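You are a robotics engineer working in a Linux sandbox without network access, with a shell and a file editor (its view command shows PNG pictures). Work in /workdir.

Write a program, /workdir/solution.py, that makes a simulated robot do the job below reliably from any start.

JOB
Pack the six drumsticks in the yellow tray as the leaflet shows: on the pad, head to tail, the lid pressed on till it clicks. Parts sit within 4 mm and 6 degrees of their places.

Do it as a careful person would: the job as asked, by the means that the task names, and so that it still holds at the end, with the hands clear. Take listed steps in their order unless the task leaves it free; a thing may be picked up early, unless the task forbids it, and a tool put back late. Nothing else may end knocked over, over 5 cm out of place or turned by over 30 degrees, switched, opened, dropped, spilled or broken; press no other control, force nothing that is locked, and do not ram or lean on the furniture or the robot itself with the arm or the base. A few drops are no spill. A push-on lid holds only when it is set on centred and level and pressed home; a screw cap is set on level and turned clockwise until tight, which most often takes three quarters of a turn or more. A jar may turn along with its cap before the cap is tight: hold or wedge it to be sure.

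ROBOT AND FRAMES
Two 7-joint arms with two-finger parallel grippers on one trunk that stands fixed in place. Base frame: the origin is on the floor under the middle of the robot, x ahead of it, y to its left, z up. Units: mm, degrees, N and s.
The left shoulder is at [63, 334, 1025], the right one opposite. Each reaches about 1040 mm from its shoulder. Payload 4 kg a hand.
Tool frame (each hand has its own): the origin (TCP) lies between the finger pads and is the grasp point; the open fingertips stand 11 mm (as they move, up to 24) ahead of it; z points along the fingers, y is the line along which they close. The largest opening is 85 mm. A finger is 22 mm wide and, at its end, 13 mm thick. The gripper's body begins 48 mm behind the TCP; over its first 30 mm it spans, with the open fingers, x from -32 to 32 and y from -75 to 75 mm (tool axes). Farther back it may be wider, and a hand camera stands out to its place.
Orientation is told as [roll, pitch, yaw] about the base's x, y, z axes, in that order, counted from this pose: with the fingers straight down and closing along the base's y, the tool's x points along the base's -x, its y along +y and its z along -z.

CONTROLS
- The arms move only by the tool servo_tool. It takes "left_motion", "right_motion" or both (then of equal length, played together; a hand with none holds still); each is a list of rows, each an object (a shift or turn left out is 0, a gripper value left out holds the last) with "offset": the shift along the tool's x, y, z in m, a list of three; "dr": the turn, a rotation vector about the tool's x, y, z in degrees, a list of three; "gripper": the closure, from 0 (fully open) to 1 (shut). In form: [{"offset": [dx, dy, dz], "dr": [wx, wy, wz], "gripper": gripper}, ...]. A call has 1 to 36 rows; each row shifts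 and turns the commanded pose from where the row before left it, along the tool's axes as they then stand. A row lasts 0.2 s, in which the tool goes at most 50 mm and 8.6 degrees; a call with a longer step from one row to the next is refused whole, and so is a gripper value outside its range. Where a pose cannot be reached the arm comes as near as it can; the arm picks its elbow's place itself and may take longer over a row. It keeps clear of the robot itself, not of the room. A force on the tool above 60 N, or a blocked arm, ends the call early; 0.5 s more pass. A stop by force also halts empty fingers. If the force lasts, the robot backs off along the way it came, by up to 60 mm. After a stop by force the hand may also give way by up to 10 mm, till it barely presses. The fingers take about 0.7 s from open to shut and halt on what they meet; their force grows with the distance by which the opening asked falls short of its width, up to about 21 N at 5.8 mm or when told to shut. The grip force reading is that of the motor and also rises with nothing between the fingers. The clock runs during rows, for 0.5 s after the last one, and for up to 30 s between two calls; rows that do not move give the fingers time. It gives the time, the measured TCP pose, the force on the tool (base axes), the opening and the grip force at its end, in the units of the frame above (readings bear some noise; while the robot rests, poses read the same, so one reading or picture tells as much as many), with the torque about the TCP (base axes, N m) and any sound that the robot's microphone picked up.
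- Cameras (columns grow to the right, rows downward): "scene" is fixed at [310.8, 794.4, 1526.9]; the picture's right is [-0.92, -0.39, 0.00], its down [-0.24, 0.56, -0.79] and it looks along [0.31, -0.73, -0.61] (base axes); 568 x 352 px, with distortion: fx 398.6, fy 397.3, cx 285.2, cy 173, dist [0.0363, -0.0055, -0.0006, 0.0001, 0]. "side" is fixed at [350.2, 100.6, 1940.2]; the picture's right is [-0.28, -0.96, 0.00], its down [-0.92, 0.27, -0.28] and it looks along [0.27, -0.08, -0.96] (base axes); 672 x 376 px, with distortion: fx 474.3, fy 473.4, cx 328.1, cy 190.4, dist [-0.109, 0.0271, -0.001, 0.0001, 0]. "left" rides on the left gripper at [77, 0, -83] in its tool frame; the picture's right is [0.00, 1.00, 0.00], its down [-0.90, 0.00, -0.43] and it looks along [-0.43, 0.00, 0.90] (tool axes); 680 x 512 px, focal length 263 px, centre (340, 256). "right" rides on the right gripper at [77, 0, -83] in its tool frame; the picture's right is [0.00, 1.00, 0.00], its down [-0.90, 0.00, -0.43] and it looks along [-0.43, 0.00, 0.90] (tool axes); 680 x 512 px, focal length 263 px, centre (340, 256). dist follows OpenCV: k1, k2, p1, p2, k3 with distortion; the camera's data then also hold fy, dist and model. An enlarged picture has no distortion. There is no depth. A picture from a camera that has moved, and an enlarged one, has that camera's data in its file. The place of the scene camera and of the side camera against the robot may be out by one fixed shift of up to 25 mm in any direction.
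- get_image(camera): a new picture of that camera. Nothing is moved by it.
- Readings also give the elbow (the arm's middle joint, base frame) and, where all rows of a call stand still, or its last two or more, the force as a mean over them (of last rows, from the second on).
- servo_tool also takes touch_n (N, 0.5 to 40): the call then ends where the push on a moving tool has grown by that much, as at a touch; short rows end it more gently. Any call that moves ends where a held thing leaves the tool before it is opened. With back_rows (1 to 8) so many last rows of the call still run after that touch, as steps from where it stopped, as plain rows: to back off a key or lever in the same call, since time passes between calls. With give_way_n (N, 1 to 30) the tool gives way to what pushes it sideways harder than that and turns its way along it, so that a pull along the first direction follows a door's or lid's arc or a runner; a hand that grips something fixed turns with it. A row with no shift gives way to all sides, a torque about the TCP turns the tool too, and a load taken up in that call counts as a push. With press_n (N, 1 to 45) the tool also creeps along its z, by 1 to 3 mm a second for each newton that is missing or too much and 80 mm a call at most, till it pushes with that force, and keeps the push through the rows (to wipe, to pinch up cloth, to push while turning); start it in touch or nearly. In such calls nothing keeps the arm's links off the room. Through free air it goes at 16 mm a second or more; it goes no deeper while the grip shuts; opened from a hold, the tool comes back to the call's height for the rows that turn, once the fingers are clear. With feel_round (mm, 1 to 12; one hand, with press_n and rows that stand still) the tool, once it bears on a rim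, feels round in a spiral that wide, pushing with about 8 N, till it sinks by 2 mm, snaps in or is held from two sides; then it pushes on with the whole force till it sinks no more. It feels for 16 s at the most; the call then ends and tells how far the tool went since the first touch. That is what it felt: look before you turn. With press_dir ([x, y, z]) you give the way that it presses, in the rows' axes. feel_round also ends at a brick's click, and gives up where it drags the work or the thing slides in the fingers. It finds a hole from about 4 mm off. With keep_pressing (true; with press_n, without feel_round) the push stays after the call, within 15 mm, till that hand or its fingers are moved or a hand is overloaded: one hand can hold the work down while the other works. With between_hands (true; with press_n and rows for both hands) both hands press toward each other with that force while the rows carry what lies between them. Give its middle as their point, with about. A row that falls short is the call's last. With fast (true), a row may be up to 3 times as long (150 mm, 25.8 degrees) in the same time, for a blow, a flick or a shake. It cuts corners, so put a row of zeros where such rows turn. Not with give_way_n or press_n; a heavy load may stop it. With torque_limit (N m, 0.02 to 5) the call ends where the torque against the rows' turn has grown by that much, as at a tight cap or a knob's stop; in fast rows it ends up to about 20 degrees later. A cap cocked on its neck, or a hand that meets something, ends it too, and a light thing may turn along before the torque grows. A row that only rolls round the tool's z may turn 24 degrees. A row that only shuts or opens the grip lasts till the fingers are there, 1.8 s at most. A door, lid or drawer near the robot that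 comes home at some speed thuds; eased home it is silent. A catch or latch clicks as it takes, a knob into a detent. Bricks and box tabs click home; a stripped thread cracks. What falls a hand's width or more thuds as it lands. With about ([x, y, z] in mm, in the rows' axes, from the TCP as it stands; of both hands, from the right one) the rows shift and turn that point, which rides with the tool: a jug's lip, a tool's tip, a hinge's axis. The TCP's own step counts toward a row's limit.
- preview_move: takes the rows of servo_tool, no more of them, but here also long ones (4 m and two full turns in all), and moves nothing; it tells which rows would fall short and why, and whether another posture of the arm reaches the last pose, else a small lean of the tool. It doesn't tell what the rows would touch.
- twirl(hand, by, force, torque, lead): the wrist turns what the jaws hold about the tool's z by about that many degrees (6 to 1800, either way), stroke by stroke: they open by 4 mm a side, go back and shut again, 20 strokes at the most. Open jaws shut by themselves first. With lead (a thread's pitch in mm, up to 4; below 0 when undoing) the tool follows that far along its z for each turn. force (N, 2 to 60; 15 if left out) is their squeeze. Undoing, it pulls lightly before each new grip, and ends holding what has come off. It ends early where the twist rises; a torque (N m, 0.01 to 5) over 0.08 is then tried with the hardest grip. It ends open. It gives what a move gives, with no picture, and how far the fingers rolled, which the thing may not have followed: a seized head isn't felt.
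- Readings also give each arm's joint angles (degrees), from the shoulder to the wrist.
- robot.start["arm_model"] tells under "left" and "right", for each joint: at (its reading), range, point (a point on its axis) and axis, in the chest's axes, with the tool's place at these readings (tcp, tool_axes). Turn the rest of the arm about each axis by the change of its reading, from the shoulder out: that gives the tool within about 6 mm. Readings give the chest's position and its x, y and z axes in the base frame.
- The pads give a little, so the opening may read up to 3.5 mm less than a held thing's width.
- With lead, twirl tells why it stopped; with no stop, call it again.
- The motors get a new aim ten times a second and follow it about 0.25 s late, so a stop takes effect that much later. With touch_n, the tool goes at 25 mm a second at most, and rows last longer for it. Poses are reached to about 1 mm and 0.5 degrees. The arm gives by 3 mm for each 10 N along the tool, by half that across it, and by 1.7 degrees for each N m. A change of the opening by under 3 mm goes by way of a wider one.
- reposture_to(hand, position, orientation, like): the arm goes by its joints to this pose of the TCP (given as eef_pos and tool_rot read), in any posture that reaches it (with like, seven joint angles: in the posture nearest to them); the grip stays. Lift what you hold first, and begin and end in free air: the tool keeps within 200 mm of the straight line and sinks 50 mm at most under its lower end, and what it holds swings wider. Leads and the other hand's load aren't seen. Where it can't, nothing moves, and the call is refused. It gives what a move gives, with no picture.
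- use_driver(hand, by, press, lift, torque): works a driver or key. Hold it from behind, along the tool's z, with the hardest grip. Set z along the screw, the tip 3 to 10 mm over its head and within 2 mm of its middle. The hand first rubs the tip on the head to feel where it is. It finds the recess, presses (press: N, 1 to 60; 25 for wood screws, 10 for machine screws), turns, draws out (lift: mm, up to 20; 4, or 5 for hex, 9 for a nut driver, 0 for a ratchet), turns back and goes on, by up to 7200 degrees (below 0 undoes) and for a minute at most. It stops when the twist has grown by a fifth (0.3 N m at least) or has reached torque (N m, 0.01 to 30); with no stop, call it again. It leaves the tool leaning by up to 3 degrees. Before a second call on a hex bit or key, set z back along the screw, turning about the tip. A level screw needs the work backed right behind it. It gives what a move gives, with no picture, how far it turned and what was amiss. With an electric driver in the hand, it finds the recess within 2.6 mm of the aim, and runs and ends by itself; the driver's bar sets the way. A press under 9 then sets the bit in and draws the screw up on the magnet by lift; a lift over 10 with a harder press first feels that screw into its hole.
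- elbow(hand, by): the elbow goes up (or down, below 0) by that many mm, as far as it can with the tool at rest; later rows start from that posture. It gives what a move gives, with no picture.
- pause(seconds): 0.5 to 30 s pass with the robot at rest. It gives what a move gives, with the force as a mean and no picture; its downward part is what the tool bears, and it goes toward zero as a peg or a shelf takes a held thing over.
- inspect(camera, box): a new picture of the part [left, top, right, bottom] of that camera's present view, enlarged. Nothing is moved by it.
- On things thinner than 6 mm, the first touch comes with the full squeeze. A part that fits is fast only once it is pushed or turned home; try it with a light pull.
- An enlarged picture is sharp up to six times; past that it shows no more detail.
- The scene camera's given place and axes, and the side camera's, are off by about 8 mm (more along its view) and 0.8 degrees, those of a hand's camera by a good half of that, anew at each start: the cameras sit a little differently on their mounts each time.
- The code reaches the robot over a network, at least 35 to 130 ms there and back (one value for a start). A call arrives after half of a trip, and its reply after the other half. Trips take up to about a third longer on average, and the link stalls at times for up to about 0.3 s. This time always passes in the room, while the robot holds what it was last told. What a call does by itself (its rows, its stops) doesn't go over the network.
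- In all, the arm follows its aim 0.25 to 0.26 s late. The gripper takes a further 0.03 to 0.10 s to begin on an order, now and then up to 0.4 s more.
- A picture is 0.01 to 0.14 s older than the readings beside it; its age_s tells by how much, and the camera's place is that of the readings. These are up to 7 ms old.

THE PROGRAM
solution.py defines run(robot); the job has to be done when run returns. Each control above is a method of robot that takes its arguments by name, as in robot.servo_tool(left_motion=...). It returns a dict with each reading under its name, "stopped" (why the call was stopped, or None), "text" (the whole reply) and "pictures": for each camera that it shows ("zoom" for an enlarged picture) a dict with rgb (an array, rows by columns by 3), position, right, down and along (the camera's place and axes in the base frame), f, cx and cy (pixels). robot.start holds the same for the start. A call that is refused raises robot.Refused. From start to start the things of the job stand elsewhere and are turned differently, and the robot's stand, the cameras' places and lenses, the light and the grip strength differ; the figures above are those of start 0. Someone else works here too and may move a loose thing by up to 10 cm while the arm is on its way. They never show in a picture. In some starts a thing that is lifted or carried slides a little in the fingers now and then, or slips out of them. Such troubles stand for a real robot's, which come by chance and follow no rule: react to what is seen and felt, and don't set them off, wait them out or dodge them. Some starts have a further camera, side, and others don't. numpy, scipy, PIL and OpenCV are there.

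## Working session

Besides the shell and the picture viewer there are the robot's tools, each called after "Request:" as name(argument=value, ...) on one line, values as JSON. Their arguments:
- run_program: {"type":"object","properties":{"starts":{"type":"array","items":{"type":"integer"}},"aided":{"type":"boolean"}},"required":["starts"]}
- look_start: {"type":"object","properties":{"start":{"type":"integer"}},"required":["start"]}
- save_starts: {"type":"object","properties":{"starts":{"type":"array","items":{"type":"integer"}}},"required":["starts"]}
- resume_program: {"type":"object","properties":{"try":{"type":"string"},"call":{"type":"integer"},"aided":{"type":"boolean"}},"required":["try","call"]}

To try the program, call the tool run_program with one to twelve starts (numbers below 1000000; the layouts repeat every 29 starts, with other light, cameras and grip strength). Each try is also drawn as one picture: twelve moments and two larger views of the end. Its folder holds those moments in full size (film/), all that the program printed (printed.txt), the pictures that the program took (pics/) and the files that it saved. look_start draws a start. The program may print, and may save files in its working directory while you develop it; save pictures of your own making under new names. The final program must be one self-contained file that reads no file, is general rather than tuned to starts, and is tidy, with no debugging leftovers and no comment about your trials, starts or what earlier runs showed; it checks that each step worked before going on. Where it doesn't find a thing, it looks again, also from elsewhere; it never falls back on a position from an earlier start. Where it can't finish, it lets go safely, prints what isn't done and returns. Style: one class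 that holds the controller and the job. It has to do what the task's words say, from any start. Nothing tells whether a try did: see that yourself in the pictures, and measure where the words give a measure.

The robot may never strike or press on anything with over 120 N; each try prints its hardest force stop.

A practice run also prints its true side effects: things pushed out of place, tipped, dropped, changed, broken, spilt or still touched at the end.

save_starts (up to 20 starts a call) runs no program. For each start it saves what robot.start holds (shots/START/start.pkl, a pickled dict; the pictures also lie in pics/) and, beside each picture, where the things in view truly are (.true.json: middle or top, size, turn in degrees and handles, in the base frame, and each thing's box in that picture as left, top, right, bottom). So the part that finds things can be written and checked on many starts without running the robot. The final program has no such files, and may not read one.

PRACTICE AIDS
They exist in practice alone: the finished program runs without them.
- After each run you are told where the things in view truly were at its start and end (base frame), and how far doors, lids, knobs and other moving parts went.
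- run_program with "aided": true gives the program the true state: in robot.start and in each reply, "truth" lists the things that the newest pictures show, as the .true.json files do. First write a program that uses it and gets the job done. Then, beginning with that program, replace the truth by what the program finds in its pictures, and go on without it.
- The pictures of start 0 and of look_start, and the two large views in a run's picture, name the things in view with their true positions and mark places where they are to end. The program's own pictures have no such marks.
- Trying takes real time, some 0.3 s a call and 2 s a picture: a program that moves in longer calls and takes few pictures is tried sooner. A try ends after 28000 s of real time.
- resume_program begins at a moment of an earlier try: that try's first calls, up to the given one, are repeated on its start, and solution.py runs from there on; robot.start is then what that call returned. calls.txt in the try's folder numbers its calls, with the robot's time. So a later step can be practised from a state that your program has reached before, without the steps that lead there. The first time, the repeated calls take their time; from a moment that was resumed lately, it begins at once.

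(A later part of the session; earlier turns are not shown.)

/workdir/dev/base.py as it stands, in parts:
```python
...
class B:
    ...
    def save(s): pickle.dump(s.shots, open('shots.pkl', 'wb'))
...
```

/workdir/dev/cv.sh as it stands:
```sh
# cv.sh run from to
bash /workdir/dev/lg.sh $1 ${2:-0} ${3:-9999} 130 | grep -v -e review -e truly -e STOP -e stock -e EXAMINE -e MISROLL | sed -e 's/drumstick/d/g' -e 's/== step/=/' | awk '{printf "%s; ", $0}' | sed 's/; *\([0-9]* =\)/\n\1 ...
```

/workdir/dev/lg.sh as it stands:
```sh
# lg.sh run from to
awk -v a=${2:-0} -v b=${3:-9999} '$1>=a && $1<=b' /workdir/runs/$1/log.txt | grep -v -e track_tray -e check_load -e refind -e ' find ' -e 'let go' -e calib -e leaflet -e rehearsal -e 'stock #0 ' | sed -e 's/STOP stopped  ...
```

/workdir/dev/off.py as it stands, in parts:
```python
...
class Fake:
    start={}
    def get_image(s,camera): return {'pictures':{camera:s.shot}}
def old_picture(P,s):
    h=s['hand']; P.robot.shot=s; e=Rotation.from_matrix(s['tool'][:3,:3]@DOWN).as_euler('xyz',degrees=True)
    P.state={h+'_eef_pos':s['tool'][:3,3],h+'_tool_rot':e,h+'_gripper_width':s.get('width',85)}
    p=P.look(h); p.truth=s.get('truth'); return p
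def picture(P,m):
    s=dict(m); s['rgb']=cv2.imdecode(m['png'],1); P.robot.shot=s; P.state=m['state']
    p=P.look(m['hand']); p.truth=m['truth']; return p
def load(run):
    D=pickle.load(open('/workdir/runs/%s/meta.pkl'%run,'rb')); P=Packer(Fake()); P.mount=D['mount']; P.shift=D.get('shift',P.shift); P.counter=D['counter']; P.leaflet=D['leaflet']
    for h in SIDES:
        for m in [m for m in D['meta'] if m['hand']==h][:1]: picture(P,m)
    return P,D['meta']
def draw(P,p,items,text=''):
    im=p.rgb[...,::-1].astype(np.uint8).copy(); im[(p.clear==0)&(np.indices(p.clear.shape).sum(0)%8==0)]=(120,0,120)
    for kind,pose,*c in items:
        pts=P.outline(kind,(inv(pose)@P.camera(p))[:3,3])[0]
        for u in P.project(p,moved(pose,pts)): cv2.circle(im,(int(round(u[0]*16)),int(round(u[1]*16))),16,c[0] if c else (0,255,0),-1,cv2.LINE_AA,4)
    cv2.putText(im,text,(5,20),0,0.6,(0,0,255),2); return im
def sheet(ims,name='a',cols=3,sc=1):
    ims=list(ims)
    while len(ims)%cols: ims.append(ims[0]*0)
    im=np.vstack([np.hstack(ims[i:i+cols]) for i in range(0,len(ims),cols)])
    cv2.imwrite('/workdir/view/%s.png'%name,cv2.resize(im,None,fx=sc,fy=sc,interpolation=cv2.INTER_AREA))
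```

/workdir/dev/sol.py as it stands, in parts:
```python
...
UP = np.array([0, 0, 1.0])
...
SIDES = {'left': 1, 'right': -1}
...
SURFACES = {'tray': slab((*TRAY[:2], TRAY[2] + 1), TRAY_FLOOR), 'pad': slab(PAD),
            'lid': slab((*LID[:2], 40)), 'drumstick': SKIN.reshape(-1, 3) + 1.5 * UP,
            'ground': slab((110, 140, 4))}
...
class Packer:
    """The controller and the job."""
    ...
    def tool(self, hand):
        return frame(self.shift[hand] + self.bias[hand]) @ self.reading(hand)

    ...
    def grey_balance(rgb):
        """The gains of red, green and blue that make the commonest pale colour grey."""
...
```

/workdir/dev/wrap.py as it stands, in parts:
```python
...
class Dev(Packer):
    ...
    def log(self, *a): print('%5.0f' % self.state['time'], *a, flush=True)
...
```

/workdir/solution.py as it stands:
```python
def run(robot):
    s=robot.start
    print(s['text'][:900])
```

```bash
cd /workdir/dev && cat > t47.py <<'E'
exec(open('off.py').read())
import glob
out=[];ims={}
for f in sorted(glob.glob('../shots/2???/start.pkl')):
    n=int(f.split('/')[2]); S=pickle.load(open(f,'rb'))
    for h in SIDES:
        raw=S['pictures'][h]['rgb']; ims[n,h]=cv2.resize(raw[...,::-1],(272,205),interpolation=cv2.INTER_AREA)
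        rgb=cv2.GaussianBlur(raw.astype(np.float32),(0,0),0.8); g=Packer.grey_balance(rgb)
        y=raw.mean(2).astype(np.float32); hf=y-cv2.medianBlur(y,3); noise=1.48*np.median(np.abs((y-cv2.blur(y,(5,5)))[:300]))
        gm=lambda s:np.percentile(np.hypot(*np.gradient(cv2.GaussianBlur(y,(0,0),s))),99.7)
        out.append((n,h=='right',np.log(g[2]/g[0]),np.log(g[0]*g[2]/g[1]**2)/2,np.median(y[:300]),(raw[:300].max(2)>250).mean(),noise,gm(0.7)/gm(3),S['pictures'][h]['f'],S[h+'_eef_pos'][0]))
A=np.array(out); np.save('cams.npy',A)
np.set_printoptions(precision=2)
names='warm green bright clip noise sharp f'.split()
pick=[]
for i,nm in enumerate(names):
    o=np.argsort(A[:,2+i]); print(nm,np.percentile(A[:,2+i],[0,2,10,50,90,98,100]),'low',[(int(a[0]),int(a[1])) for a in A[o[:3]]],'high',[(int(a[0]),int(a[1])) for a in A[o[::-1][:3]]])
    if nm in('warm','green','bright'): pick+=[(nm,a) for a in A[o[:2]]]
    if nm=='sharp': pick+=[(nm,a) for a in A[o[:3]]]
    if nm in('warm','green','bright','clip','noise'): pick+=[(nm,a) for a in A[o[::-1][:2]]]
L=[]
for nm,a in pick:
    im=ims[int(a[0]),['left','right'][int(a[1])]].copy(); cv2.putText(im,'%d%s %s'%(a[0],'LR'[int(a[1])],nm),(3,15),0,0.5,(0,0,255),1); L.append(im)
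sheet(L,cols=5)
E
python t47.py
```

```text
warm [-0.11 -0.03  0.02  0.1   0.19  0.25  0.47] low [(2074, 0), (2096, 1), (2017, 1)] high [(2098, 1), (2109, 0), (2087, 0)]
green [-0.04 -0.01 -0.    0.01  0.03  0.04  0.05] low [(2098, 1), (2095, 1), (2087, 0)] high [(2099, 1), (2040, 0), (2092, 1)]
bright [111.   119.52 134.33 158.67 182.43 207.77 244.67] low [(2113, 0), (2040, 0), (2118, 0)] high [(2054, 0), (2033, 0), (2052, 1)]
clip [0.   0.   0.   0.01 0.06 0.32 0.56] low [(2007, 0), (2011, 1), (2009, 1)] high [(2054, 0), (2033, 0), (2052, 1)]
noise [0.91 1.07 1.18 1.38 1.62 1.82 1.93] low [(2033, 0), (2054, 0), (2075, 1)] high [(2107, 1), (2035, 0), (2008, 1)]
sharp [2.17 2.26 2.38 2.82 3.24 3.41 3.5 ] low [(2091, 1), (2040, 1), (2069, 0)] high [(2018, 1), (2094, 1), (2109, 0)]
f [262.6 262.6 262.6 262.6 262.6 262.6 262.6] low [(2000, 0), (2000, 1), (2001, 0)] high [(2119, 1), (2119, 0), (2118, 1)]
```

View /workdir/view/a.png

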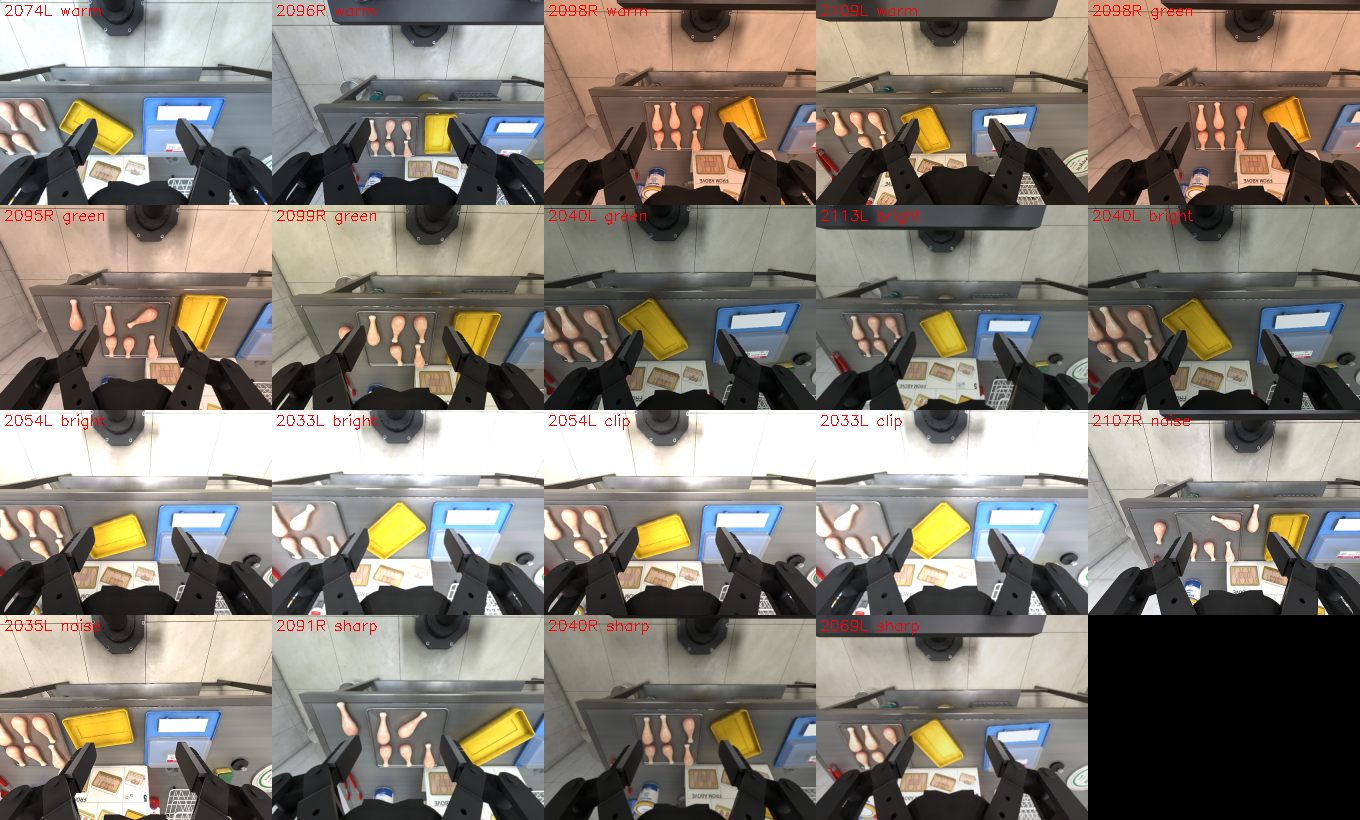

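```bash
cd /workdir && rm -rf shots/2???/pics shots/2???/start.pkl; grep -e 'review #' -e 'let go' -e STOP runs/024_start1010/log.txt | cut -c1-215 | sed 's/ J .*//'; awk '$1>=186 && $1<=226' runs/024_start1010/log.txt | grep -e check_load -e refind | cut -c1-150
```

```text
  116   STOP stopped in row 4 (left hand): the force on the tool changed by as much as w [ 0.5 -0.5  1. ] [-0.5, 0.2, -0.2]
  116   let go [-0.5 -0.4  8.2]
  122   review #23 [0] (0.99 -0.6 -0.2 -0.4 0.0 0.3)
  148   let go [-91.   -2.1  18.1]
  153   review #29 [0, 1] (0.91 0.0 -0.7 0.4 0.0 -0.1)
  177   STOP stopped in row 1 (right hand): the force on the tool changed by as much as  [ 0.1 -0.3  1.7] [0.6, 0.2, 0.6]
  177   let go [-18.4  -2.8   9.3]
  182   review #35 [0, 1, 2] (0.93 0.4 -1.0 0.6 0.0 -0.2) (0.91 0.4 0.1 0.4 -0.0 0.1)
  218   STOP stopped in row 4 (left hand): the force on the tool changed by as much as w [ 0.5 -1.1  2.2] [0.5, -0.2, 0.1]
  218   let go [53.6 -2.7 10.2]
  223   review #42 [0, 1, 2, 3] (0.92 0.1 -0.9 0.6 0.0 -0.1) (0.92 0.4 -0.1 0.6 0.0 0.1) (0.91 2.1 0.5 0.4 -0.0 -0.0)
  254   let go [-55.1   2.5  13.1]
  258   review #48 [0, 1, 2, 3, 4] (0.84 0.0 -0.9 0.9 0.1 0.2) (0.92 0.6 0.0 0.7 0.0 0.3) (0.90 2.1 0.5 0.6 -0.0 0.1) (0.90 -0.3 -0.3 0.4 -0.0 0.1)
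  310   let go [17.6  2.2 12.2]
  316   review #62 [0, 1, 2, 3, 4, 5] (0.87 0.1 -0.8 1.3 0.1 0.0) (0.85 0.5 2.5 0.8 -0.0 3.6) (0.87 2.0 -1.9 0.7 -0.1 -4.2) (0.90 -0.2 -0.6 0.6 0.0 0.3) (0.86 0.1 -0.6 0.8 0.1 -0.4)
  348   let go [90.9  1.5 17.5]
  356   review #69 [0, 1, 2, 3, 4, 5, 6] (0.94 -0.2 -0.8 0.4 0.0 0.0) (0.85 0.1 2.4 0.4 -0.0 3.5) (0.85 1.6 -1.9 0.7 -0.0 -3.9) (0.93 0.2 -0.6 0.5 0.0 0.3) (0.86 0.4 -0.5 0.4 0.0 -0.3) (0.82 -0.5 0.9 0.3 0.0 -0.1)
  388   STOP stopped in row 10 (left hand): the force on the tool changed by as much as  [ 0.3 -0.2  5. ] [-0.4, -0.2, 0.9]
  393   let go [-1.5 -1.  22.3]
  194     #36 refind drumstick sup 0.93 view 1.00 moved [-0.9 -0.1 -0.1  0.   0.4  0.1] 
  200     #37 refind drumstick sup 0.89 view 1.00 moved [ 0.5  0.2 -0.2 -0.   0.5 -0. ] 
  209     #38 check_load drumstick sup 0.85 view 0.88 moved [-0.9 -0.3 -0.5  0.   0.8  0.1] 
  215     #39 check_load drumstick sup 0.88 view 0.88 moved [-0.4  0.   0.  -0.  -0.1  0. ] 
  217     #40 check_load drumstick sup 0.89 view 0.88 moved [-0.3  0.   0.  -0.   0.4 -0. ] 
  218     #41 check_load drumstick sup 0.88 view 0.88 moved [-0.   0.   0.1 -0.  -0.2 -0. ] 
```

```bash
cd /workdir && cat > dev/t48.py <<'E'
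import glob,re,sys,numpy as np
tot=0
for f in sorted(glob.glob('/workdir/runs/%s_*/log.txt'%sys.argv[1])):
    prev=None; last=''; dirty=False
    for l in open(f):
        if 'let go' in l: last=l.split('let go')[1].split('J')[0].strip()
        if 'INJECT' in l or 'SEEK' in l or 'ASIDE' in l: dirty=True
        if 'review #' in l:
            v=[np.array(x.split(),float) for x in re.findall(r'\(([^)]*)\)',l)]
            if prev is not None and not dirty and len(v)==len(prev)+1:
                tot+=1
                d=[(i+1,(b-a)[[2,5]].round(1).tolist()) for i,(a,b) in enumerate(zip(prev,v)) if a[0]>.6 and b[0]>.6 and abs(b[5]-a[5])>1.2]
                if d: print(f.split('/')[3],'step',len(v),last,d)
            prev=v; dirty=False
print(tot)
E
python dev/t48.py '0[12]?'; grep -h calib runs/024_start1010/log.txt
```

```text
016_start6 step 4 [-55.2   2.2  14.1] [(1, [0.8, 1.3]), (2, [-1.0, -1.7])]
020_start20 step 4 [-55.1   1.5  13.1] [(1, [1.9, 3.4]), (2, [-1.5, -2.5])]
021_start19 step 6 [91.2  1.9 10.4] [(3, [2.2, 2.4])]
023_start1 step 4 [-54.5   1.7  13.4] [(2, [-2.4, -3.0])]
023_start16 step 4 [-54.6   1.4  13.9] [(2, [-0.7, -1.5])]
023_start16 step 5 [18.7  0.6 15.1] [(3, [-1.2, -1.4])]
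023_start8 step 4 [-54.4   1.3  13.3] [(1, [1.4, 2.1])]
172
   56 calib right True [6.3, 1.58, 3.15, -0.14, 0.25, -0.31] [639.6  56.2 838. ] 110.2
   80 calib left True [1.85, 6.05, 5.1, -0.09, -0.19, -0.15] [637.6  56.6 839.8] 110.2
```

```bash
cd /workdir && sed -i "s/'drumstick': SKIN.reshape(-1, 3) + 1.5 \* UP/'drumstick': SKIN.reshape(-1, 3) + 2.7 * UP/" dev/sol.py && grep -c "2.7 \* UP" dev/sol.py && cat dev/sol.py dev/wrap.py > solution.py && python -c "import solution"
```

```text
1
```

Request:
run_program(starts=[2054,2033,2052,2098,2040,2113,2091,2074,2109,1007], aided=true)

```text
start 2054: the program ran to its end; ended at 427 s after 286 calls; force stops 0; side effects: none; picture: runs/032_start2054/film.png
truly, at the start (base frame, mm): yellow meat tray middle [639.0, 57.0, 855.0], turned -70.0 degrees; white soaker pad middle [557.0, 375.0, 859.0], turned -90.0 degrees; chicken drumstick middle [576.0, -157.0, 862.0], turned 7.0 degrees; chicken drumstick middle [574.0, -245.0, 862.0], turned -12.0 degrees; chicken drumstick middle [578.0, -332.0, 862.0], turned 176.0 degrees; chicken drumstick middle [710.0, -159.0, 862.0], turned -174.0 degrees; chicken drumstick middle [708.0, -247.0, 862.0], turned 9.0 degrees; chicken drumstick middle [610.0, -482.0, 858.0], turned -35.0 degrees; clear pack lid middle [692.0, 375.0, 867.0], turned -90.0 degrees; steel chicken tray middle [642.0, -245.0, 846.0], turned -90.0 degrees; blue parts tray middle [642.0, 375.0, 849.0], turned -90.0 degrees
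truly, at the end (base frame, mm): yellow meat tray middle [640.0, 56.0, 855.0], turned -70.0 degrees; white soaker pad middle [641.0, 56.0, 845.0], turned -70.0 degrees; chicken drumstick middle [622.0, 106.0, 865.0], turned -159.0 degrees; chicken drumstick middle [606.0, 141.0, 865.0], turned 20.0 degrees; chicken drumstick middle [672.0, -29.0, 865.0], turned -160.0 degrees; chicken drumstick middle [647.0, 39.0, 865.0], turned -159.0 degrees; chicken drumstick middle [657.0, 2.0, 865.0], turned 21.0 degrees; chicken drumstick middle [632.0, 70.0, 865.0], turned 21.0 degrees; clear pack lid middle [640.0, 56.0, 887.0], turned 110.0 degrees; blue parts tray middle [642.0, 375.0, 849.0], turned -90.0 degrees; steel chicken tray middle [642.0, -245.0, 846.0], turned -90.0 degrees
== step 10 pick False 2 EXAMINE 2 | Six drumsticks are packed on the pad and the lid has clicked. real 545

start 2033: the program ran to its end; ended at 2074 s after 1453 calls; force stops 0; side effects: none; picture: runs/032_start2033/film.png
truly, at the start (base frame, mm): yellow meat tray middle [631.0, 29.0, 855.0], turned 134.0 degrees; white soaker pad middle [557.0, 325.0, 859.0], turned -90.0 degrees; chicken drumstick middle [561.0, -279.0, 862.0], turned 135.0 degrees; chicken drumstick middle [543.0, -504.0, 858.0], turned -170.0 degrees; chicken drumstick middle [578.0, -382.0, 862.0], turned 176.0 degrees; chicken drumstick middle [710.0, -209.0, 862.0], turned -174.0 degrees; chicken drumstick middle [708.0, -297.0, 862.0], turned 9.0 degrees; chicken drumstick middle [709.0, -384.0, 862.0], turned -6.0 degrees; clear pack lid middle [692.0, 325.0, 867.0], turned -90.0 degrees; blue parts tray middle [642.0, 325.0, 849.0], turned -90.0 degrees; steel chicken tray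 middle [642.0, -295.0, 846.0], turned -90.0 degrees
truly, at the end (base frame, mm): yellow meat tray middle [586.0, 27.0, 855.0], turned 129.0 degrees; white soaker pad middle [587.0, 28.0, 845.0], turned 129.0 degrees; chicken drumstick middle [527.0, 96.0, 865.0], turned 39.0 degrees; chicken drumstick middle [552.0, 69.0, 865.0], turned -141.0 degrees; chicken drumstick middle [598.0, 14.0, 865.0], turned -141.0 degrees; chicken drumstick middle [645.0, -44.0, 865.0], turned -141.0 degrees; chicken drumstick middle [619.0, -18.0, 865.0], turned 39.0 degrees; chicken drumstick middle [572.0, 39.0, 865.0], turned 39.0 degrees; clear pack lid middle [586.0, 27.0, 887.0], turned -51.0 degrees; blue parts tray middle [633.0, 325.0, 849.0], turned -90.0 degrees; steel chicken tray middle [642.0, -295.0, 846.0], turned -90.0 degrees
truly, parts that move: kitchen timer dial turns from 0 (shut) to 355 (open) degrees: 0 at the start, 0 to 0 on the way, 0 at the end
== step 56 SLIDE 3 ASIDE 1 SEEK 27 SURVEY 4 pick False 29 failed 23 EXAMINE 8 | Six drumsticks are packed on the pad and the lid has clicked. real 3184

start 2052: the program ran to its end; ended at 510 s after 349 calls; force stops 0; side effects: none; picture: runs/032_start2052/film.png
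truly, at the start (base frame, mm): yellow meat tray middle [643.0, 27.0, 855.0], turned -79.0 degrees; white soaker pad middle [607.0, 325.0, 859.0], turned -90.0 degrees; chicken drumstick middle [603.0, -534.0, 858.0], turned -39.0 degrees; chicken drumstick middle [624.0, -295.0, 862.0], turned -12.0 degrees; chicken drumstick middle [628.0, -382.0, 862.0], turned 176.0 degrees; chicken drumstick middle [760.0, -209.0, 862.0], turned -174.0 degrees; chicken drumstick middle [758.0, -297.0, 862.0], turned 9.0 degrees; chicken drumstick middle [759.0, -384.0, 862.0], turned -6.0 degrees; clear pack lid middle [742.0, 325.0, 867.0], turned -90.0 degrees; blue parts tray middle [692.0, 325.0, 849.0], turned -90.0 degrees; steel chicken tray middle [692.0, -295.0, 846.0], turned -90.0 degrees; drumstick pack leaflet middle [932.0, -10.0, 973.0], turned -90.0 degrees
truly, at the end (base frame, mm): yellow meat tray middle [645.0, 26.0, 855.0], turned -78.0 degrees; white soaker pad middle [644.0, 26.0, 845.0], turned -78.0 degrees; chicken drumstick middle [650.0, 9.0, 865.0], turned -168.0 degrees; chicken drumstick middle [653.0, -28.0, 865.0], turned 12.0 degrees; chicken drumstick middle [664.0, -63.0, 865.0], turned -168.0 degrees; chicken drumstick middle [635.0, 80.0, 865.0], turned -169.0 degrees; chicken drumstick middle [638.0, 43.0, 865.0], turned 12.0 degrees; chicken drumstick middle [624.0, 116.0, 865.0], turned 12.0 degrees; clear pack lid middle [645.0, 26.0, 887.0], turned -79.0 degrees; blue parts tray middle [692.0, 325.0, 849.0], turned -90.0 degrees; steel chicken tray middle [692.0, -295.0, 846.0], turned -90.0 degrees
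== step 10 SEEK 3 SURVEY 1 pick False 1 EXAMINE 3 | Six drumsticks are packed on the pad and the lid has clicked. real 645

start 2098: the program ran to its end; ended at 508 s after 343 calls; force stops 0; side effects: none; picture: runs/032_start2098/film.png
truly, at the start (base frame, mm): yellow meat tray middle [615.0, 46.0, 855.0], turned -149.0 degrees; white soaker pad middle [564.0, 410.0, 859.0], turned -86.0 degrees; chicken drumstick middle [576.0, -157.0, 862.0], turned 7.0 degrees; chicken drumstick middle [567.0, -259.0, 862.0], turned -177.0 degrees; chicken drumstick middle [578.0, -332.0, 862.0], turned 176.0 degrees; chicken drumstick middle [710.0, -159.0, 862.0], turned -174.0 degrees; chicken drumstick middle [708.0, -247.0, 862.0], turned 9.0 degrees; chicken drumstick middle [709.0, -334.0, 862.0], turned -6.0 degrees; clear pack lid middle [698.0, 419.0, 867.0], turned -86.0 degrees; steel chicken tray middle [642.0, -245.0, 846.0], turned -90.0 degrees
truly, at the end (base frame, mm): yellow meat tray middle [613.0, 44.0, 855.0], turned -149.0 degrees; white soaker pad middle [613.0, 43.0, 845.0], turned -149.0 degrees; chicken drumstick middle [691.0, 93.0, 865.0], turned -59.0 degrees; chicken drumstick middle [565.0, 18.0, 865.0], turned -59.0 degrees; chicken drumstick middle [663.0, 72.0, 865.0], turned 120.0 degrees; chicken drumstick middle [628.0, 56.0, 865.0], turned -59.0 degrees; chicken drumstick middle [599.0, 32.0, 865.0], turned 121.0 degrees; chicken drumstick middle [537.0, -5.0, 865.0], turned 122.0 degrees; clear pack lid middle [613.0, 44.0, 887.0], turned 31.0 degrees; blue parts tray middle [648.0, 416.0, 849.0], turned -86.0 degrees; steel chicken tray middle [642.0, -245.0, 846.0], turned -90.0 degrees
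truly, parts that move: bucket handle turns from 93 (shut) to -93 (open) degrees: 93 at the start, 93 to 93 on the way, 93 at the end
== step 10 EXAMINE 2 | Six drumsticks are packed on the pad and the lid has clicked. real 645

start 2040: the program ran to its end; ended at 376 s after 239 calls; force stops 0; side effects: none; picture: runs/032_start2040/film.png
truly, at the start (base frame, mm): yellow meat tray middle [615.0, 46.0, 855.0], turned -149.0 degrees; white soaker pad middle [564.0, 410.0, 859.0], turned -86.0 degrees; chicken drumstick middle [576.0, -157.0, 862.0], turned 7.0 degrees; chicken drumstick middle [567.0, -259.0, 862.0], turned -177.0 degrees; chicken drumstick middle [578.0, -332.0, 862.0], turned 176.0 degrees; chicken drumstick middle [710.0, -159.0, 862.0], turned -174.0 degrees; chicken drumstick middle [708.0, -247.0, 862.0], turned 9.0 degrees; chicken drumstick middle [709.0, -334.0, 862.0], turned -6.0 degrees; clear pack lid middle [698.0, 419.0, 867.0], turned -86.0 degrees; steel chicken tray middle [642.0, -245.0, 846.0], turned -90.0 degrees; blue parts tray middle [648.0, 416.0, 849.0], turned -86.0 degrees
truly, at the end (base frame, mm): yellow meat tray middle [616.0, 48.0, 855.0], turned -149.0 degrees; white soaker pad middle [616.0, 47.0, 845.0], turned -149.0 degrees; chicken drumstick middle [691.0, 94.0, 865.0], turned -59.0 degrees; chicken drumstick middle [629.0, 57.0, 865.0], turned -58.0 degrees; chicken drumstick middle [538.0, -1.0, 865.0], turned 121.0 degrees; chicken drumstick middle [662.0, 73.0, 865.0], turned 121.0 degrees; chicken drumstick middle [602.0, 35.0, 865.0], turned 121.0 degrees; chicken drumstick middle [565.0, 20.0, 865.0], turned -57.0 degrees; clear pack lid middle [616.0, 48.0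, 887.0], turned 31.0 degrees; blue parts tray middle [648.0, 416.0, 849.0], turned -86.0 degrees; steel chicken tray middle [642.0, -245.0, 846.0], turned -90.0 degrees
== step 9 pick False 1 EXAMINE 1 | Six drumsticks are packed on the pad and the lid has clicked. real 486

start 2113: the program ran to its end; ended at 421 s after 272 calls; force stops 0; side effects: none; picture: runs/032_start2113/film.png
truly, at the start (base frame, mm): yellow meat tray middle [621.0, 82.0, 855.0], turned 23.0 degrees; white soaker pad middle [557.0, 375.0, 859.0], turned -90.0 degrees; chicken drumstick middle [576.0, -157.0, 862.0], turned 7.0 degrees; chicken drumstick middle [574.0, -245.0, 862.0], turned -12.0 degrees; chicken drumstick middle [578.0, -332.0, 862.0], turned 176.0 degrees; chicken drumstick middle [710.0, -159.0, 862.0], turned -174.0 degrees; chicken drumstick middle [708.0, -247.0, 862.0], turned 9.0 degrees; chicken drumstick middle [709.0, -334.0, 862.0], turned -6.0 degrees; clear pack lid middle [692.0, 375.0, 867.0], turned -90.0 degrees; steel chicken tray middle [642.0, -245.0, 846.0], turned -90.0 degrees
truly, at the end (base frame, mm): yellow meat tray middle [620.0, 81.0, 855.0], turned 23.0 degrees; white soaker pad middle [620.0, 81.0, 845.0], turned -157.0 degrees; chicken drumstick middle [672.0, 102.0, 865.0], turned 113.0 degrees; chicken drumstick middle [703.0, 119.0, 865.0], turned -67.0 degrees; chicken drumstick middle [605.0, 72.0, 865.0], turned 113.0 degrees; chicken drumstick middle [637.0, 89.0, 865.0], turned -67.0 degrees; chicken drumstick middle [538.0, 43.0, 865.0], turned 113.0 degrees; chicken drumstick middle [569.0, 61.0, 865.0], turned -67.0 degrees; clear pack lid middle [620.0, 81.0, 887.0], turned 23.0 degrees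; blue parts tray middle [642.0, 375.0, 849.0], turned -90.0 degrees; steel chicken tray middle [642.0, -245.0, 846.0], turned -90.0 degrees
== step 9 EXAMINE 1 | Six drumsticks are packed on the pad and the lid has clicked. real 568

start 2091: the program ran to its end; ended at 365 s after 273 calls; force stops 0; side effects: none; picture: runs/032_start2091/film.png
truly, at the start (base frame, mm): yellow meat tray middle [631.0, 29.0, 855.0], turned 134.0 degrees; white soaker pad middle [557.0, 325.0, 859.0], turned -90.0 degrees; chicken drumstick middle [561.0, -279.0, 862.0], turned 135.0 degrees; chicken drumstick middle [543.0, -504.0, 858.0], turned -170.0 degrees; chicken drumstick middle [578.0, -382.0, 862.0], turned 176.0 degrees; chicken drumstick middle [710.0, -209.0, 862.0], turned -174.0 degrees; chicken drumstick middle [708.0, -297.0, 862.0], turned 9.0 degrees; chicken drumstick middle [709.0, -384.0, 862.0], turned -6.0 degrees; clear pack lid middle [692.0, 325.0, 867.0], turned -90.0 degrees; steel chicken tray middle [642.0, -295.0, 846.0], turned -90.0 degrees
truly, at the end (base frame, mm): yellow meat tray middle [630.0, 28.0, 855.0], turned 134.0 degrees; white soaker pad middle [630.0, 28.0, 845.0], turned -46.0 degrees; chicken drumstick middle [565.0, 92.0, 865.0], turned 44.0 degrees; chicken drumstick middle [592.0, 68.0, 865.0], turned -136.0 degrees; chicken drumstick middle [644.0, 17.0, 865.0], turned -136.0 degrees; chicken drumstick middle [696.0, -37.0, 865.0], turned -136.0 degrees; chicken drumstick middle [666.0, -16.0, 865.0], turned 43.0 degrees; chicken drumstick middle [615.0, 40.0, 865.0], turned 44.0 degrees; clear pack lid middle [630.0, 28.0, 887.0], turned 134.0 degrees; blue parts tray middle [642.0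, 325.0, 849.0], turned -90.0 degrees; steel chicken tray middle [642.0, -295.0, 846.0], turned -90.0 degrees
== step 8 failed 1 | Six drumsticks are packed on the pad and the lid has clicked. real 487

start 2074: the program ran to its end; ended at 513 s after 375 calls; force stops 0; side effects: none; picture: runs/032_start2074/film.png
truly, at the start (base frame, mm): yellow meat tray middle [633.0, 12.0, 855.0], turned -128.0 degrees; white soaker pad middle [557.0, 325.0, 859.0], turned -90.0 degrees; chicken drumstick middle [576.0, -207.0, 862.0], turned 7.0 degrees; chicken drumstick middle [574.0, -295.0, 862.0], turned -12.0 degrees; chicken drumstick middle [578.0, -382.0, 862.0], turned 176.0 degrees; chicken drumstick middle [699.0, -480.0, 858.0], turned -173.0 degrees; chicken drumstick middle [708.0, -297.0, 862.0], turned 9.0 degrees; chicken drumstick middle [709.0, -384.0, 862.0], turned -6.0 degrees; clear pack lid middle [692.0, 325.0, 867.0], turned -90.0 degrees; blue parts tray middle [642.0, 325.0, 849.0], turned -90.0 degrees; steel chicken tray middle [642.0, -295.0, 846.0], turned -90.0 degrees
truly, at the end (base frame, mm): yellow meat tray middle [634.0, 10.0, 855.0], turned -128.0 degrees; white soaker pad middle [635.0, 11.0, 845.0], turned -128.0 degrees; chicken drumstick middle [687.0, 84.0, 865.0], turned -38.0 degrees; chicken drumstick middle [598.0, -31.0, 865.0], turned -38.0 degrees; chicken drumstick middle [579.0, -63.0, 865.0], turned 142.0 degrees; chicken drumstick middle [669.0, 53.0, 865.0], turned 141.0 degrees; chicken drumstick middle [625.0, -6.0, 865.0], turned 142.0 degrees; chicken drumstick middle [642.0, 27.0, 865.0], turned -38.0 degrees; clear pack lid middle [634.0, 10.0, 887.0], turned 52.0 degrees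; blue parts tray middle [642.0, 325.0, 849.0], turned -90.0 degrees; steel chicken tray middle [642.0, -295.0, 846.0], turned -90.0 degrees
truly, parts that move: bucket handle turns from 93 (shut) to -93 (open) degrees: 93 at the start, 93 to 93 on the way, 93 at the end; spray bottle trigger turns from 0 (shut) to 20 (open) degrees: -0 at the start, -0 to -0 on the way, -0 at the end
== step 12 SEEK 1 pick False 1 EXAMINE 5 | Six drumsticks are packed on the pad and the lid has clicked. real 652

start 2109: the program ran to its end; ended at 501 s after 337 calls; force stops 0; side effects: none; picture: runs/032_start2109/film.png
truly, at the start (base frame, mm): yellow meat tray middle [625.0, -40.0, 855.0], turned 19.0 degrees; white soaker pad middle [557.0, 306.0, 859.0], turned -86.0 degrees; chicken drumstick middle [576.0, -257.0, 862.0], turned 7.0 degrees; chicken drumstick middle [574.0, -345.0, 862.0], turned -12.0 degrees; chicken drumstick middle [578.0, -432.0, 862.0], turned 176.0 degrees; chicken drumstick middle [710.0, -259.0, 862.0], turned -174.0 degrees; chicken drumstick middle [708.0, -347.0, 862.0], turned 9.0 degrees; chicken drumstick middle [600.0, -546.0, 858.0], turned -49.0 degrees; clear pack lid middle [692.0, 316.0, 867.0], turned -86.0 degrees; steel chicken tray middle [642.0, -345.0, 846.0], turned -90.0 degrees
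truly, at the end (base frame, mm): yellow meat tray middle [625.0, -40.0, 855.0], turned 19.0 degrees; white soaker pad middle [624.0, -40.0, 845.0], turned -161.0 degrees; chicken drumstick middle [608.0, -49.0, 865.0], turned 109.0 degrees; chicken drumstick middle [708.0, -9.0, 865.0], turned -70.0 degrees; chicken drumstick middle [573.0, -57.0, 865.0], turned -71.0 degrees; chicken drumstick middle [642.0, -33.0, 865.0], turned -71.0 degrees; chicken drumstick middle [540.0, -73.0, 865.0], turned 109.0 degrees; chicken drumstick middle [677.0, -23.0, 865.0], turned 109.0 degrees; clear pack lid middle [625.0, -40.0, 887.0], turned 19.0 degrees; steel chicken tray middle [642.0, -345.0, 846.0], turned -90.0 degrees; blue parts tray middle [642.0, 313.0, 849.0], turned -86.0 degrees
truly, parts that move: bucket handle turns from 93 (shut) to -93 (open) degrees: 93 at the start, 93 to 93 on the way, 93 at the end
== step 13 left the tool 3 ASIDE 2 SEEK 2 pick False 2 failed 3 EXAMINE 4 | Six drumsticks are packed on the pad and the lid has clicked. real 656

start 1007: the program ran to its end; ended at 529 s after 352 calls; force stops 0; side effects: none; picture: runs/032_start1007/film.png
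truly, at the start (base frame, mm): yellow meat tray middle [625.0, -40.0, 855.0], turned 19.0 degrees; white soaker pad middle [557.0, 306.0, 859.0], turned -86.0 degrees; chicken drumstick middle [576.0, -257.0, 862.0], turned 7.0 degrees; chicken drumstick middle [574.0, -345.0, 862.0], turned -12.0 degrees; chicken drumstick middle [578.0, -432.0, 862.0], turned 176.0 degrees; chicken drumstick middle [710.0, -259.0, 862.0], turned -174.0 degrees; chicken drumstick middle [708.0, -347.0, 862.0], turned 9.0 degrees; chicken drumstick middle [600.0, -546.0, 858.0], turned -49.0 degrees; clear pack lid middle [692.0, 316.0, 867.0], turned -86.0 degrees; steel chicken tray middle [642.0, -345.0, 846.0], turned -90.0 degrees; blue parts tray middle [642.0, 312.0, 849.0], turned -86.0 degrees
truly, at the end (base frame, mm): yellow meat tray middle [618.0, -46.0, 855.0], turned 20.0 degrees; white soaker pad middle [618.0, -45.0, 845.0], turned -160.0 degrees; chicken drumstick middle [564.0, -63.0, 865.0], turned -70.0 degrees; chicken drumstick middle [634.0, -37.0, 865.0], turned -70.0 degrees; chicken drumstick middle [532.0, -79.0, 865.0], turned 111.0 degrees; chicken drumstick middle [703.0, -14.0, 865.0], turned -70.0 degrees; chicken drumstick middle [602.0, -55.0, 865.0], turned 110.0 degrees; chicken drumstick middle [669.0, -29.0, 865.0], turned 110.0 degrees; clear pack lid middle [618.0, -46.0, 887.0], turned 20.0 degrees; steel chicken tray middle [642.0, -345.0, 846.0], turned -90.0 degrees; blue parts tray middle [642.0, 312.0, 849.0], turned -86.0 degrees
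truly, parts that move: spray bottle trigger turns from 0 (shut) to 20 (open) degrees: -0 at the start, -0 to -0 on the way, -0 at the end
== step 10 failed 1 EXAMINE 2 | Six drumsticks are packed on the pad and the lid has clicked. real 643
```

```bash
cd /workdir && bash dev/cv.sh 032_start2033 0 9999 200 | awk 'NR<=30 || NR>=52' | cut -c1-190; echo; bash dev/cv.sh 032_start2052 0 9999 200 | grep -e SEEK -e False;  bash dev/cv.sh 032_start2054 0 9999 200 | grep -e SEEK -e False
```

```text
 12 reposture right [-6.6, 4.4, 5.8, 88.3, -0.5, 87.3, 12.4]
79 = 0 pad left at [557 324 860] slopes [ 1 -2] flip 0 lean [-0 -0] cost 2 ;  108 pick False w 65.3 0.2
108 = 0 pad left at [557 325 860] slopes [0 0] flip 0 lean [ 0 -0] cost 30 ;  120 pick False w 64.5 0.1;  120 SEEK pad [557 325 860]
125 = 0 pad left at [560 325 861] slopes [ 0 -1] flip 180 lean [0 0] cost 31 ;  140 pick False w 64.5 0.1
140 = 0 pad left at [561 325 859] slopes [0 0] flip 90 lean [ 0 -0] cost 0 SLIDE under [536 325 859]
161 = 0 pad left at [542 323 860] slopes [0 1] flip 180 lean [-0 -0] cost 1 ;  174 pick False w 64.6 0.1
174 = 0 pad left at [542 324 860] slopes [-0 0] flip 0 lean [ 0 -0] cost 30 ;  189 pick False w 64.7 0;  189 SEEK pad [542 324 860]
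196 = 0 pad left at [543 323 861] slopes [ 0 -0] flip 180 lean [ 0 -0] cost 30 ;  214 pick False w 64.7 0
214 = 0 pad left at [544 323 859] slopes [ 0 -0] flip 90 lean [ 0 -0] cost 0 SLIDE under [569 323 859]
235 = 0 pad left at [562 322 860] slopes [0 1] flip 180 lean [-0 0] cost 1 ;  249 pick True w 56.1 38.2
271 = 0 pad left at [630 28 846] slopes [ 0 -0] flip 90 lean [ 0 -0] cost 0 SLIDE under [631 26 844]
291 = 1 d right at [ 711 -209 846] slopes [ 0 -0] flip 0 lean [ 0 10] cost 67 ;  302 pick True w 45 37.4
316 = 2 d right at [ 579 -382 846] slopes [-0 -0] flip 0 lean [-0 10] cost 29 ;  330 pick True w 44.8 37.7
344 = 3 d right at [ 545 -504 841] slopes [-1 -0] flip 0 lean [-0 5] cost 19 ;  359 pick True w 45.7 37.7
377 = 4 d right at [ 709 -297 845] slopes [-1 0] flip 180 lean [-0 -0] cost 12 ;  389 pick True w 45.6 37.8
405 = 5 d right at [ 710 -384 845] slopes [-1 0] flip 180 lean [ 0 -0] cost 9 ;  420 pick True w 46.1 38.1
436 = 6 d right at [ 562 -279 846] slopes [ 1 -0] flip 180 lean [-0 0] cost 5 ;  442 pick False w 61.4 0.1
449 = 6 d right at [ 590 -335 844] slopes [0 0] flip 180 lean [ 0 -0] cost 4 ;  463 pick True w 46 38
482 = 7 lid left at [696 325 845] slopes [-1 5] flip 0 lean [-2 0] cost 8 ;  496 pick True w 46.4 38.1;  517 LOWER failed;  519 PLACE failed
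531 = 7 lid left at [690 326 848] slopes [-1 -1] flip 180 lean [ 0 -10] cost 10 ;  548 pick True w 46 38.1;  581 PLACE failed
592 = 7 lid left at [691 324 849] slopes [ 1 -1] flip 0 lean [ 0 10] cost 10 ;  610 pick False w 66 0
610 = 7 lid left at [688 329 849] slopes [ 2 -5] flip 0 lean [ 2 20] cost 22 ;  612 pick False w 66 0.2;  612 SEEK lid [688 329 849]
618 = 7 lid left at [692 91 865] slopes [-2 -0] flip 180 lean [ -0 -10] cost 9 ASIDE [692 326 847];  632 pick False w 66 0.1;  632 SEEK lid [692 91 865]
658 = 2 d left at [642 12 850] slopes [-0 0] flip 0 lean [-0 0] cost 15 ;  676 pick True w 40.6 36.7
720 = 1 d right at [693 -40 848] slopes [-1 0] flip 0 lean [ 0 10] cost 137 ;  733 pick True w 39.2 32.4
750 = 7 lid left at [667 328 845] slopes [-1 -0] flip 0 lean [ 0 -0] cost 5 ;  764 pick True w 45.9 38.6;  801 PLACE failed
813 = 7 lid left at [666 327 847] slopes [-1 -1] flip 180 lean [ 0 -10] cost 10 ;  828 pick True w 46 37.9;  864 PLACE failed
875 = 7 lid left at [666 327 849] slopes [ 1 -1] flip 0 lean [ 2 10] cost 11 ;  892 pick False w 66 0;  892 SEEK lid [663 331 852];  906 SEEK lid [623 26 840];  910 SURVEY
943 = 7 lid left at [670 329 846] slopes [-1 6] flip 180 lean [ 2 -0] cost 14 ;  955 pick False w 66 0.2;  955 SEEK lid [670 329 846]
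958 = 7 lid left at [665 329 847] slopes [-0 -2] flip 0 lean [ 2 15] cost 16 ;  977 pick True w 46.1 37.7;  1013 LOWER failed;  1015 PLACE failed
1779 = 7 lid left at [656 324 852] slopes [ 1 -7] flip 180 lean [ -4 -20] cost 39 ;  1796 pick True w 46.8 38.2;  1804 LOWER failed;  1811 LOWER failed;  1824 PLACE failed
1834 = 7 lid left at [657 318 850] slopes [ 2 -7] flip 0 lean [ -4 -10] cost 90 ;  1849 pick True w 47.2 37.4;  1873 PLACE failed
1886 = 7 lid left at [661 321 848] slopes [-1 -6] flip 0 lean [-2 15] cost 86 ;  1897 pick False w 65.6 0.2;  1897 SEEK lid [661 320 848];  1912 SEEK lid [580 16 840]
1936 = 1 d right at [635 -56 849] slopes [-0 0] flip 0 lean [-0 0] cost 18 ;  1950 pick True w 40.8 34.9;  1965 SEEK lid [580 17 840]
1976 = 7 lid left at [665 320 845] slopes [-0 -0] flip 180 lean [ 6 -15] cost 30 ;  1989 pick True w 46.4 38;  2012 LOWER failed;  2019 LOWER failed;  2021 PLACE failed
2031 = 7 lid left at [661 317 850] slopes [ 3 -3] flip 0 lean [ 2 -20] cost 86 ;  2048 pick True w 46.3 37.6;  2064 HEARD snap; 

163 = 2 d right at [ 602 -534 843] slopes [-1 -0] flip 0 lean [0 5] cost 48 ;  177 pick False w 62 0.1;  177 SEEK d [ 601 -533 845]
194 = 2 d right at [ 687 -565 841] slopes [ 0 -0] flip 0 lean [-0 5] cost 48 ;  211 pick True w 44 31;  233 SEEK d [645 26 840]
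237 = 3 d right at [ 759 -210 846] slopes [-0 -0] flip 0 lean [ 0 15] cost 34 ;  251 pick True w 43.4 30.9;  275 SEEK d [644 26 840];  295 SURVEY
300 = 6 d right at [ 574 -246 845] slopes [-0 0] flip 0 lean [ 0 -5] cost 10 ;  306 pick False w 61.6 0
376 = 7 lid left at [695 374 845] slopes [-0 5] flip 0 lean [-2 -0] cost 7 ;  390 pick False w 66.3 0
```

```bash
cd /workdir && awk '$1>=79 && $1<=121 || $1>=482 && $1<=582' runs/032_start2033/log.txt | grep -v -e ' find ' -e leaflet | cut -c1-175 | sed 's/  */ /g'; grep calib runs/032_start2033/log.txt
```

```text
 79 calib left True [1.01, 3.24, -0.84, -0.54, 0.32, -0.34] [631.7 28.5 840.2] 133.8
 79 stock #0 pad 1 of 1 [557. 324. 860.]
 79 stock #0 drumstick 6 of 6 [ 709. -297. 845.] [ 710. -384. 845.] [ 711. -209. 846.] [ 545. -504. 841.] [ 579. -382. 846.] [ 562. -279. 846.]
 79 stock #0 lid 1 of 1 [696. 325. 845.]
 79 == step 0 pad left at [557. 324. 860.] slopes [ 1. -2.] flip 0 lean [-0. -0.] cost 2 
 97 #18 refind pad sup 0.98 view 1.00 moved [ 0.5 -0.5 0.6 -0.1 0.1 -0.1] true-err [-0.5 -0.1 3.2 -0.1 0.1 0.1] tilt 0
 104 #19 refind pad sup 0.99 view 1.00 moved [ 0.1 -0.2 -1.1 0. -0.2 -0. ] true-err [-0.4 -0.4 2.1 0. -0.2 0. ] tilt 0
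 108 pick False w 65.3 0.2
 108 == step 0 pad left at [557. 325. 860.] slopes [0. 0.] flip 0 lean [ 0. -0.] cost 30 
 110 #20 refind pad sup 0.99 view 0.74 moved [-0.1 -0.8 0.7 -0. -0.2 0.1] true-err [-0.5 -0.1 2.8 -0. -0.2 0.1] tilt 0
 116 #21 refind pad sup 0.99 view 0.68 moved [ 0.3 0.2 -1. 0. 0.1 -0. ] true-err [-0.3 0. 1.8 0. 0.1 0.1] tilt 0
 120 pick False w 64.5 0.1
 120 SEEK pad [557. 325. 860.]
 482 == step 7 lid left at [696. 325. 845.] slopes [-1. 5.] flip 0 lean [-2. 0.] cost 8 
 487 #88 refind lid sup 0.85 view 1.00 moved [-1.9 -4.4 4.1 -7.3 0.6 -0.5] true-err [-2. -0.9 5.3 -1.9 1.4 -0. ] tilt 0
 493 #89 refind lid sup 0.71 view 1.00 moved [ 1.2 0.8 -1.6 -1.5 0.8 0.2] true-err [-0.8 -0.1 3.6 -1.5 0.8 0.1] tilt 0
 496 pick True w 46.4 38.1
 501 #90 check_load lid sup 0.64 view 0.93 moved [ 0.2 -1.6 0.4 -1.2 0.2 0.1] true-err [-2.2 -1.8 3.4 -1.6 0.3 -0.4] tilt 1
 501 #90 track_tray tray sup 0.29 view 0.68 moved [-0.1 0.4 -0.1 -0. 0. 0. ] true-err [-1.3 0.1 0.1 -0. 0. 0.1] tilt 0
 502 #91 check_load lid sup 0.77 view 0.95 moved [ 0.7 -0.2 -0.5 -0.3 -0.6 -0.1] true-err [-1.3 -1.6 2.4 -0. -0.7 0.5] tilt 3
 502 #91 track_tray tray sup 0.64 view 0.70 moved [ 0.5 -0.4 -0.1 -0. 0. -0. ] true-err [-0.7 -0.7 0.1 -0. 0. 0. ] tilt 0
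 506 #92 check_load lid sup 0.83 view 0.97 moved [ 0.2 0.4 -0.4 0.4 -0.3 -0.1] true-err [-1.2 -1.3 2.4 0.4 -0.1 0. ] tilt 3
 506 #92 track_tray tray sup 0.71 view 0.77 moved [ 0.3 0. 0.4 -0. -0. -0. ] true-err [-0.4 -0.7 0.6 -0. -0. 0. ] tilt 0
 508 STOP stopped in row 6 (left hand): the force on the tool changed by as much as w [-0.2 -0.1 10.8] [-0.6, 1.3, -0.1]
 510 #93 check_load lid sup 0.74 view 0.95 moved [-0.1 -0.4 0.3 -0.5 0.3 0.2] true-err [-1.2 -1.9 2.1 -0.8 0.7 0. ] tilt 2
 510 #93 track_tray tray sup 0.56 view 0.67 moved [-0.4 1.3 -0.1 -0. 0. -0.2] true-err [-0.8 -0.8 0.1 -0. 0. -0.2] tilt 0
 517 #94 check_load lid sup 0.67 view 0.95 moved [-0.5 -0.2 0.3 -0.2 0.4 0. ] true-err [-2.2 -1.7 2.9 -0.4 0.2 -0.1] tilt 3
 517 #94 track_tray tray sup 0.42 view 0.67 moved [-0.2 0.6 -0.1 -0. -0. -0.1] true-err [-1.7 -0.9 0.1 -0. -0. -0.3] tilt 0
 517 LOWER failed
 519 PLACE failed
 524 #95 check_load lid sup 0.68 view 0.95 moved [ 0.2 -0.3 -0. -0.4 -0.2 -0.1] true-err [-1. -0.7 2.4 -1.5 0.3 -0. ] tilt 2
 528 STOP stopped in row 8 (left hand): the force on the tool changed by as much as w [-1.5 0.2 9.9] [0.8, 0.3, 0.6]
 528 let go [ 175.7 -251.8 9.3] J [8.4, 53.3, 20.7, 48.7, -15.1, 82.4, -82.9]
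 531 #96 refind lid sup 0.72 view 1.00 moved [ 0. 0.2 -1.3 -1.2 1.4 -0. ] true-err [-1. -0.6 4.8 -1.2 1.4 0. ] tilt 0
 531 == step 7 lid left at [690. 326. 848.] slopes [-1. -1.] flip 180 lean [ 0. -10.] cost 10 
 538 #97 refind lid sup 0.87 view 1.00 moved [ 2.4 -0.7 -0.6 -0.9 -0.6 -0.2] true-err [ 1.3 -1.4 4.2 -0.9 -0.6 -0.1] tilt 0
 545 #98 refind lid sup 0.88 view 1.00 moved [-0.5 0.7 -1.6 -0.6 -0.3 0. ] true-err [ 0.8 -0.7 2.6 -0.6 -0.3 -0.1] tilt 0
 548 pick True w 46.0 38.1
 551 #99 check_load lid sup 0.63 view 0.95 moved [ 0.6 -1.2 0.5 -0.3 -1. -0.4] true-err [ 1.4 -0.3 2.8 -0.1 -1.3 -0.6] tilt 1
 551 #99 track_tray tray sup 0.52 view 0.67 moved [ 0.2 0.6 -0.1 -0. 0. -0. ] true-err [-1.3 -0.9 0.1 -0. 0. -0.2] tilt 0
 557 #100 check_load lid sup 0.80 view 0.94 moved [-0.3 -0.6 0.2 -0.7 0.5 0.1] true-err [ 0.9 -1.1 3.2 -0.8 0.5 0.4] tilt 1
 557 #100 track_tray tray sup 0.73 view 0.72 moved [ 0.2 0.6 0.3 -0. -0. -0.1] true-err [-1.2 -0.3 0.6 -0. -0. -0.3] tilt 0
 559 STOP stopped in row 6 (left hand): the force on the tool changed by as much as w [-0.2 -0.5 13.3] [-0.2, 0.6, -0.5]
 561 #101 check_load lid sup 0.72 view 0.95 moved [ 0.4 -0.6 0.2 -0.7 -0.6 0. ] true-err [ 1.3 -1.7 2.7 -0.6 -0.4 -0.2] tilt 2
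 561 #101 track_tray tray sup 0.65 view 0.65 moved [-0.3 -0.5 0. -0. -0. 0.1] true-err [-1.5 -0.8 0.2 -0. -0. -0.2] tilt 0
 568 #102 check_load lid sup 0.78 view 0.96 moved [ 0.1 -0.1 -0.1 -0.2 -0.1 0.2] true-err [ 1.7 -1.1 3.2 -0.2 -0.3 0.3] tilt 2
 568 #102 track_tray tray sup 0.75 view 0.73 moved [ 0.1 0.3 0.4 -0. -0. 0. ] true-err [-0.6 0.2 0.6 -0. -0. -0.1] tilt 0
 569 STOP stopped in row 5 (left hand): the force on the tool changed by as much as w [ 0.5 -0.5 15. ] [0.3, -0.5, 1.1]
 572 #103 check_load lid sup 0.62 view 0.96 moved [ 1.1 -0.4 0.2 -0.5 -1.5 -0.2] true-err [ 1.9 -1.6 3.1 -0.7 -1.9 -0.6] tilt 2
 572 #103 track_tray tray sup 0.51 view 0.66 moved [-0.4 -0.3 -0.1 -0. 0. 0.1] true-err [-1. -0.1 0.2 -0. 0. -0.1] tilt 0
 578 #104 check_load lid sup 0.81 view 0.96 moved [ 0.4 -0.1 -0.3 -0.2 -0.4 0.1] true-err [ 1.9 -1.1 2.5 -0. -0.5 -0.2] tilt 2
 578 #104 track_tray tray sup 0.77 view 0.74 moved [ 0.3 0.2 0.4 -0. -0. -0. ] true-err [-0.7 0.1 0.6 -0. -0. -0.1] tilt 0
 580 STOP stopped in row 4 (left hand): the force on the tool changed by as much as w [ 0.1 0.2 15.8] [0.0, -0.5, 2.3]
 581 PLACE failed
   58 calib right True [1.56, -1.92, -2.2, 0.35, -0.08, 0.35] [630.2  29.8 838.4] 133.9
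   79 calib left True [1.01, 3.24, -0.84, -0.54, 0.32, -0.34] [631.7  28.5 840.2] 133.8
```

```bash
cd /workdir/dev && cat > t41.py <<'E'
exec(open('off.py').read())
import sys
P,M=load(sys.argv[1]); ims=[]
for n in map(int,sys.argv[2].split(',')):
    m=M[n]; p=picture(P,m)
    it=[(m['load']['kind'],P.tool(m['hand'])@m['load']['held'])] if m['load'] else []
    ims.append(draw(P,p,it,'%d %s'%(n,m['caller'])))
sheet(ims,cols=2,sc=float(sys.argv[3]))
E
python t41.py 032_start2033 19,89,93,94 1
```

```text
(no output)
```

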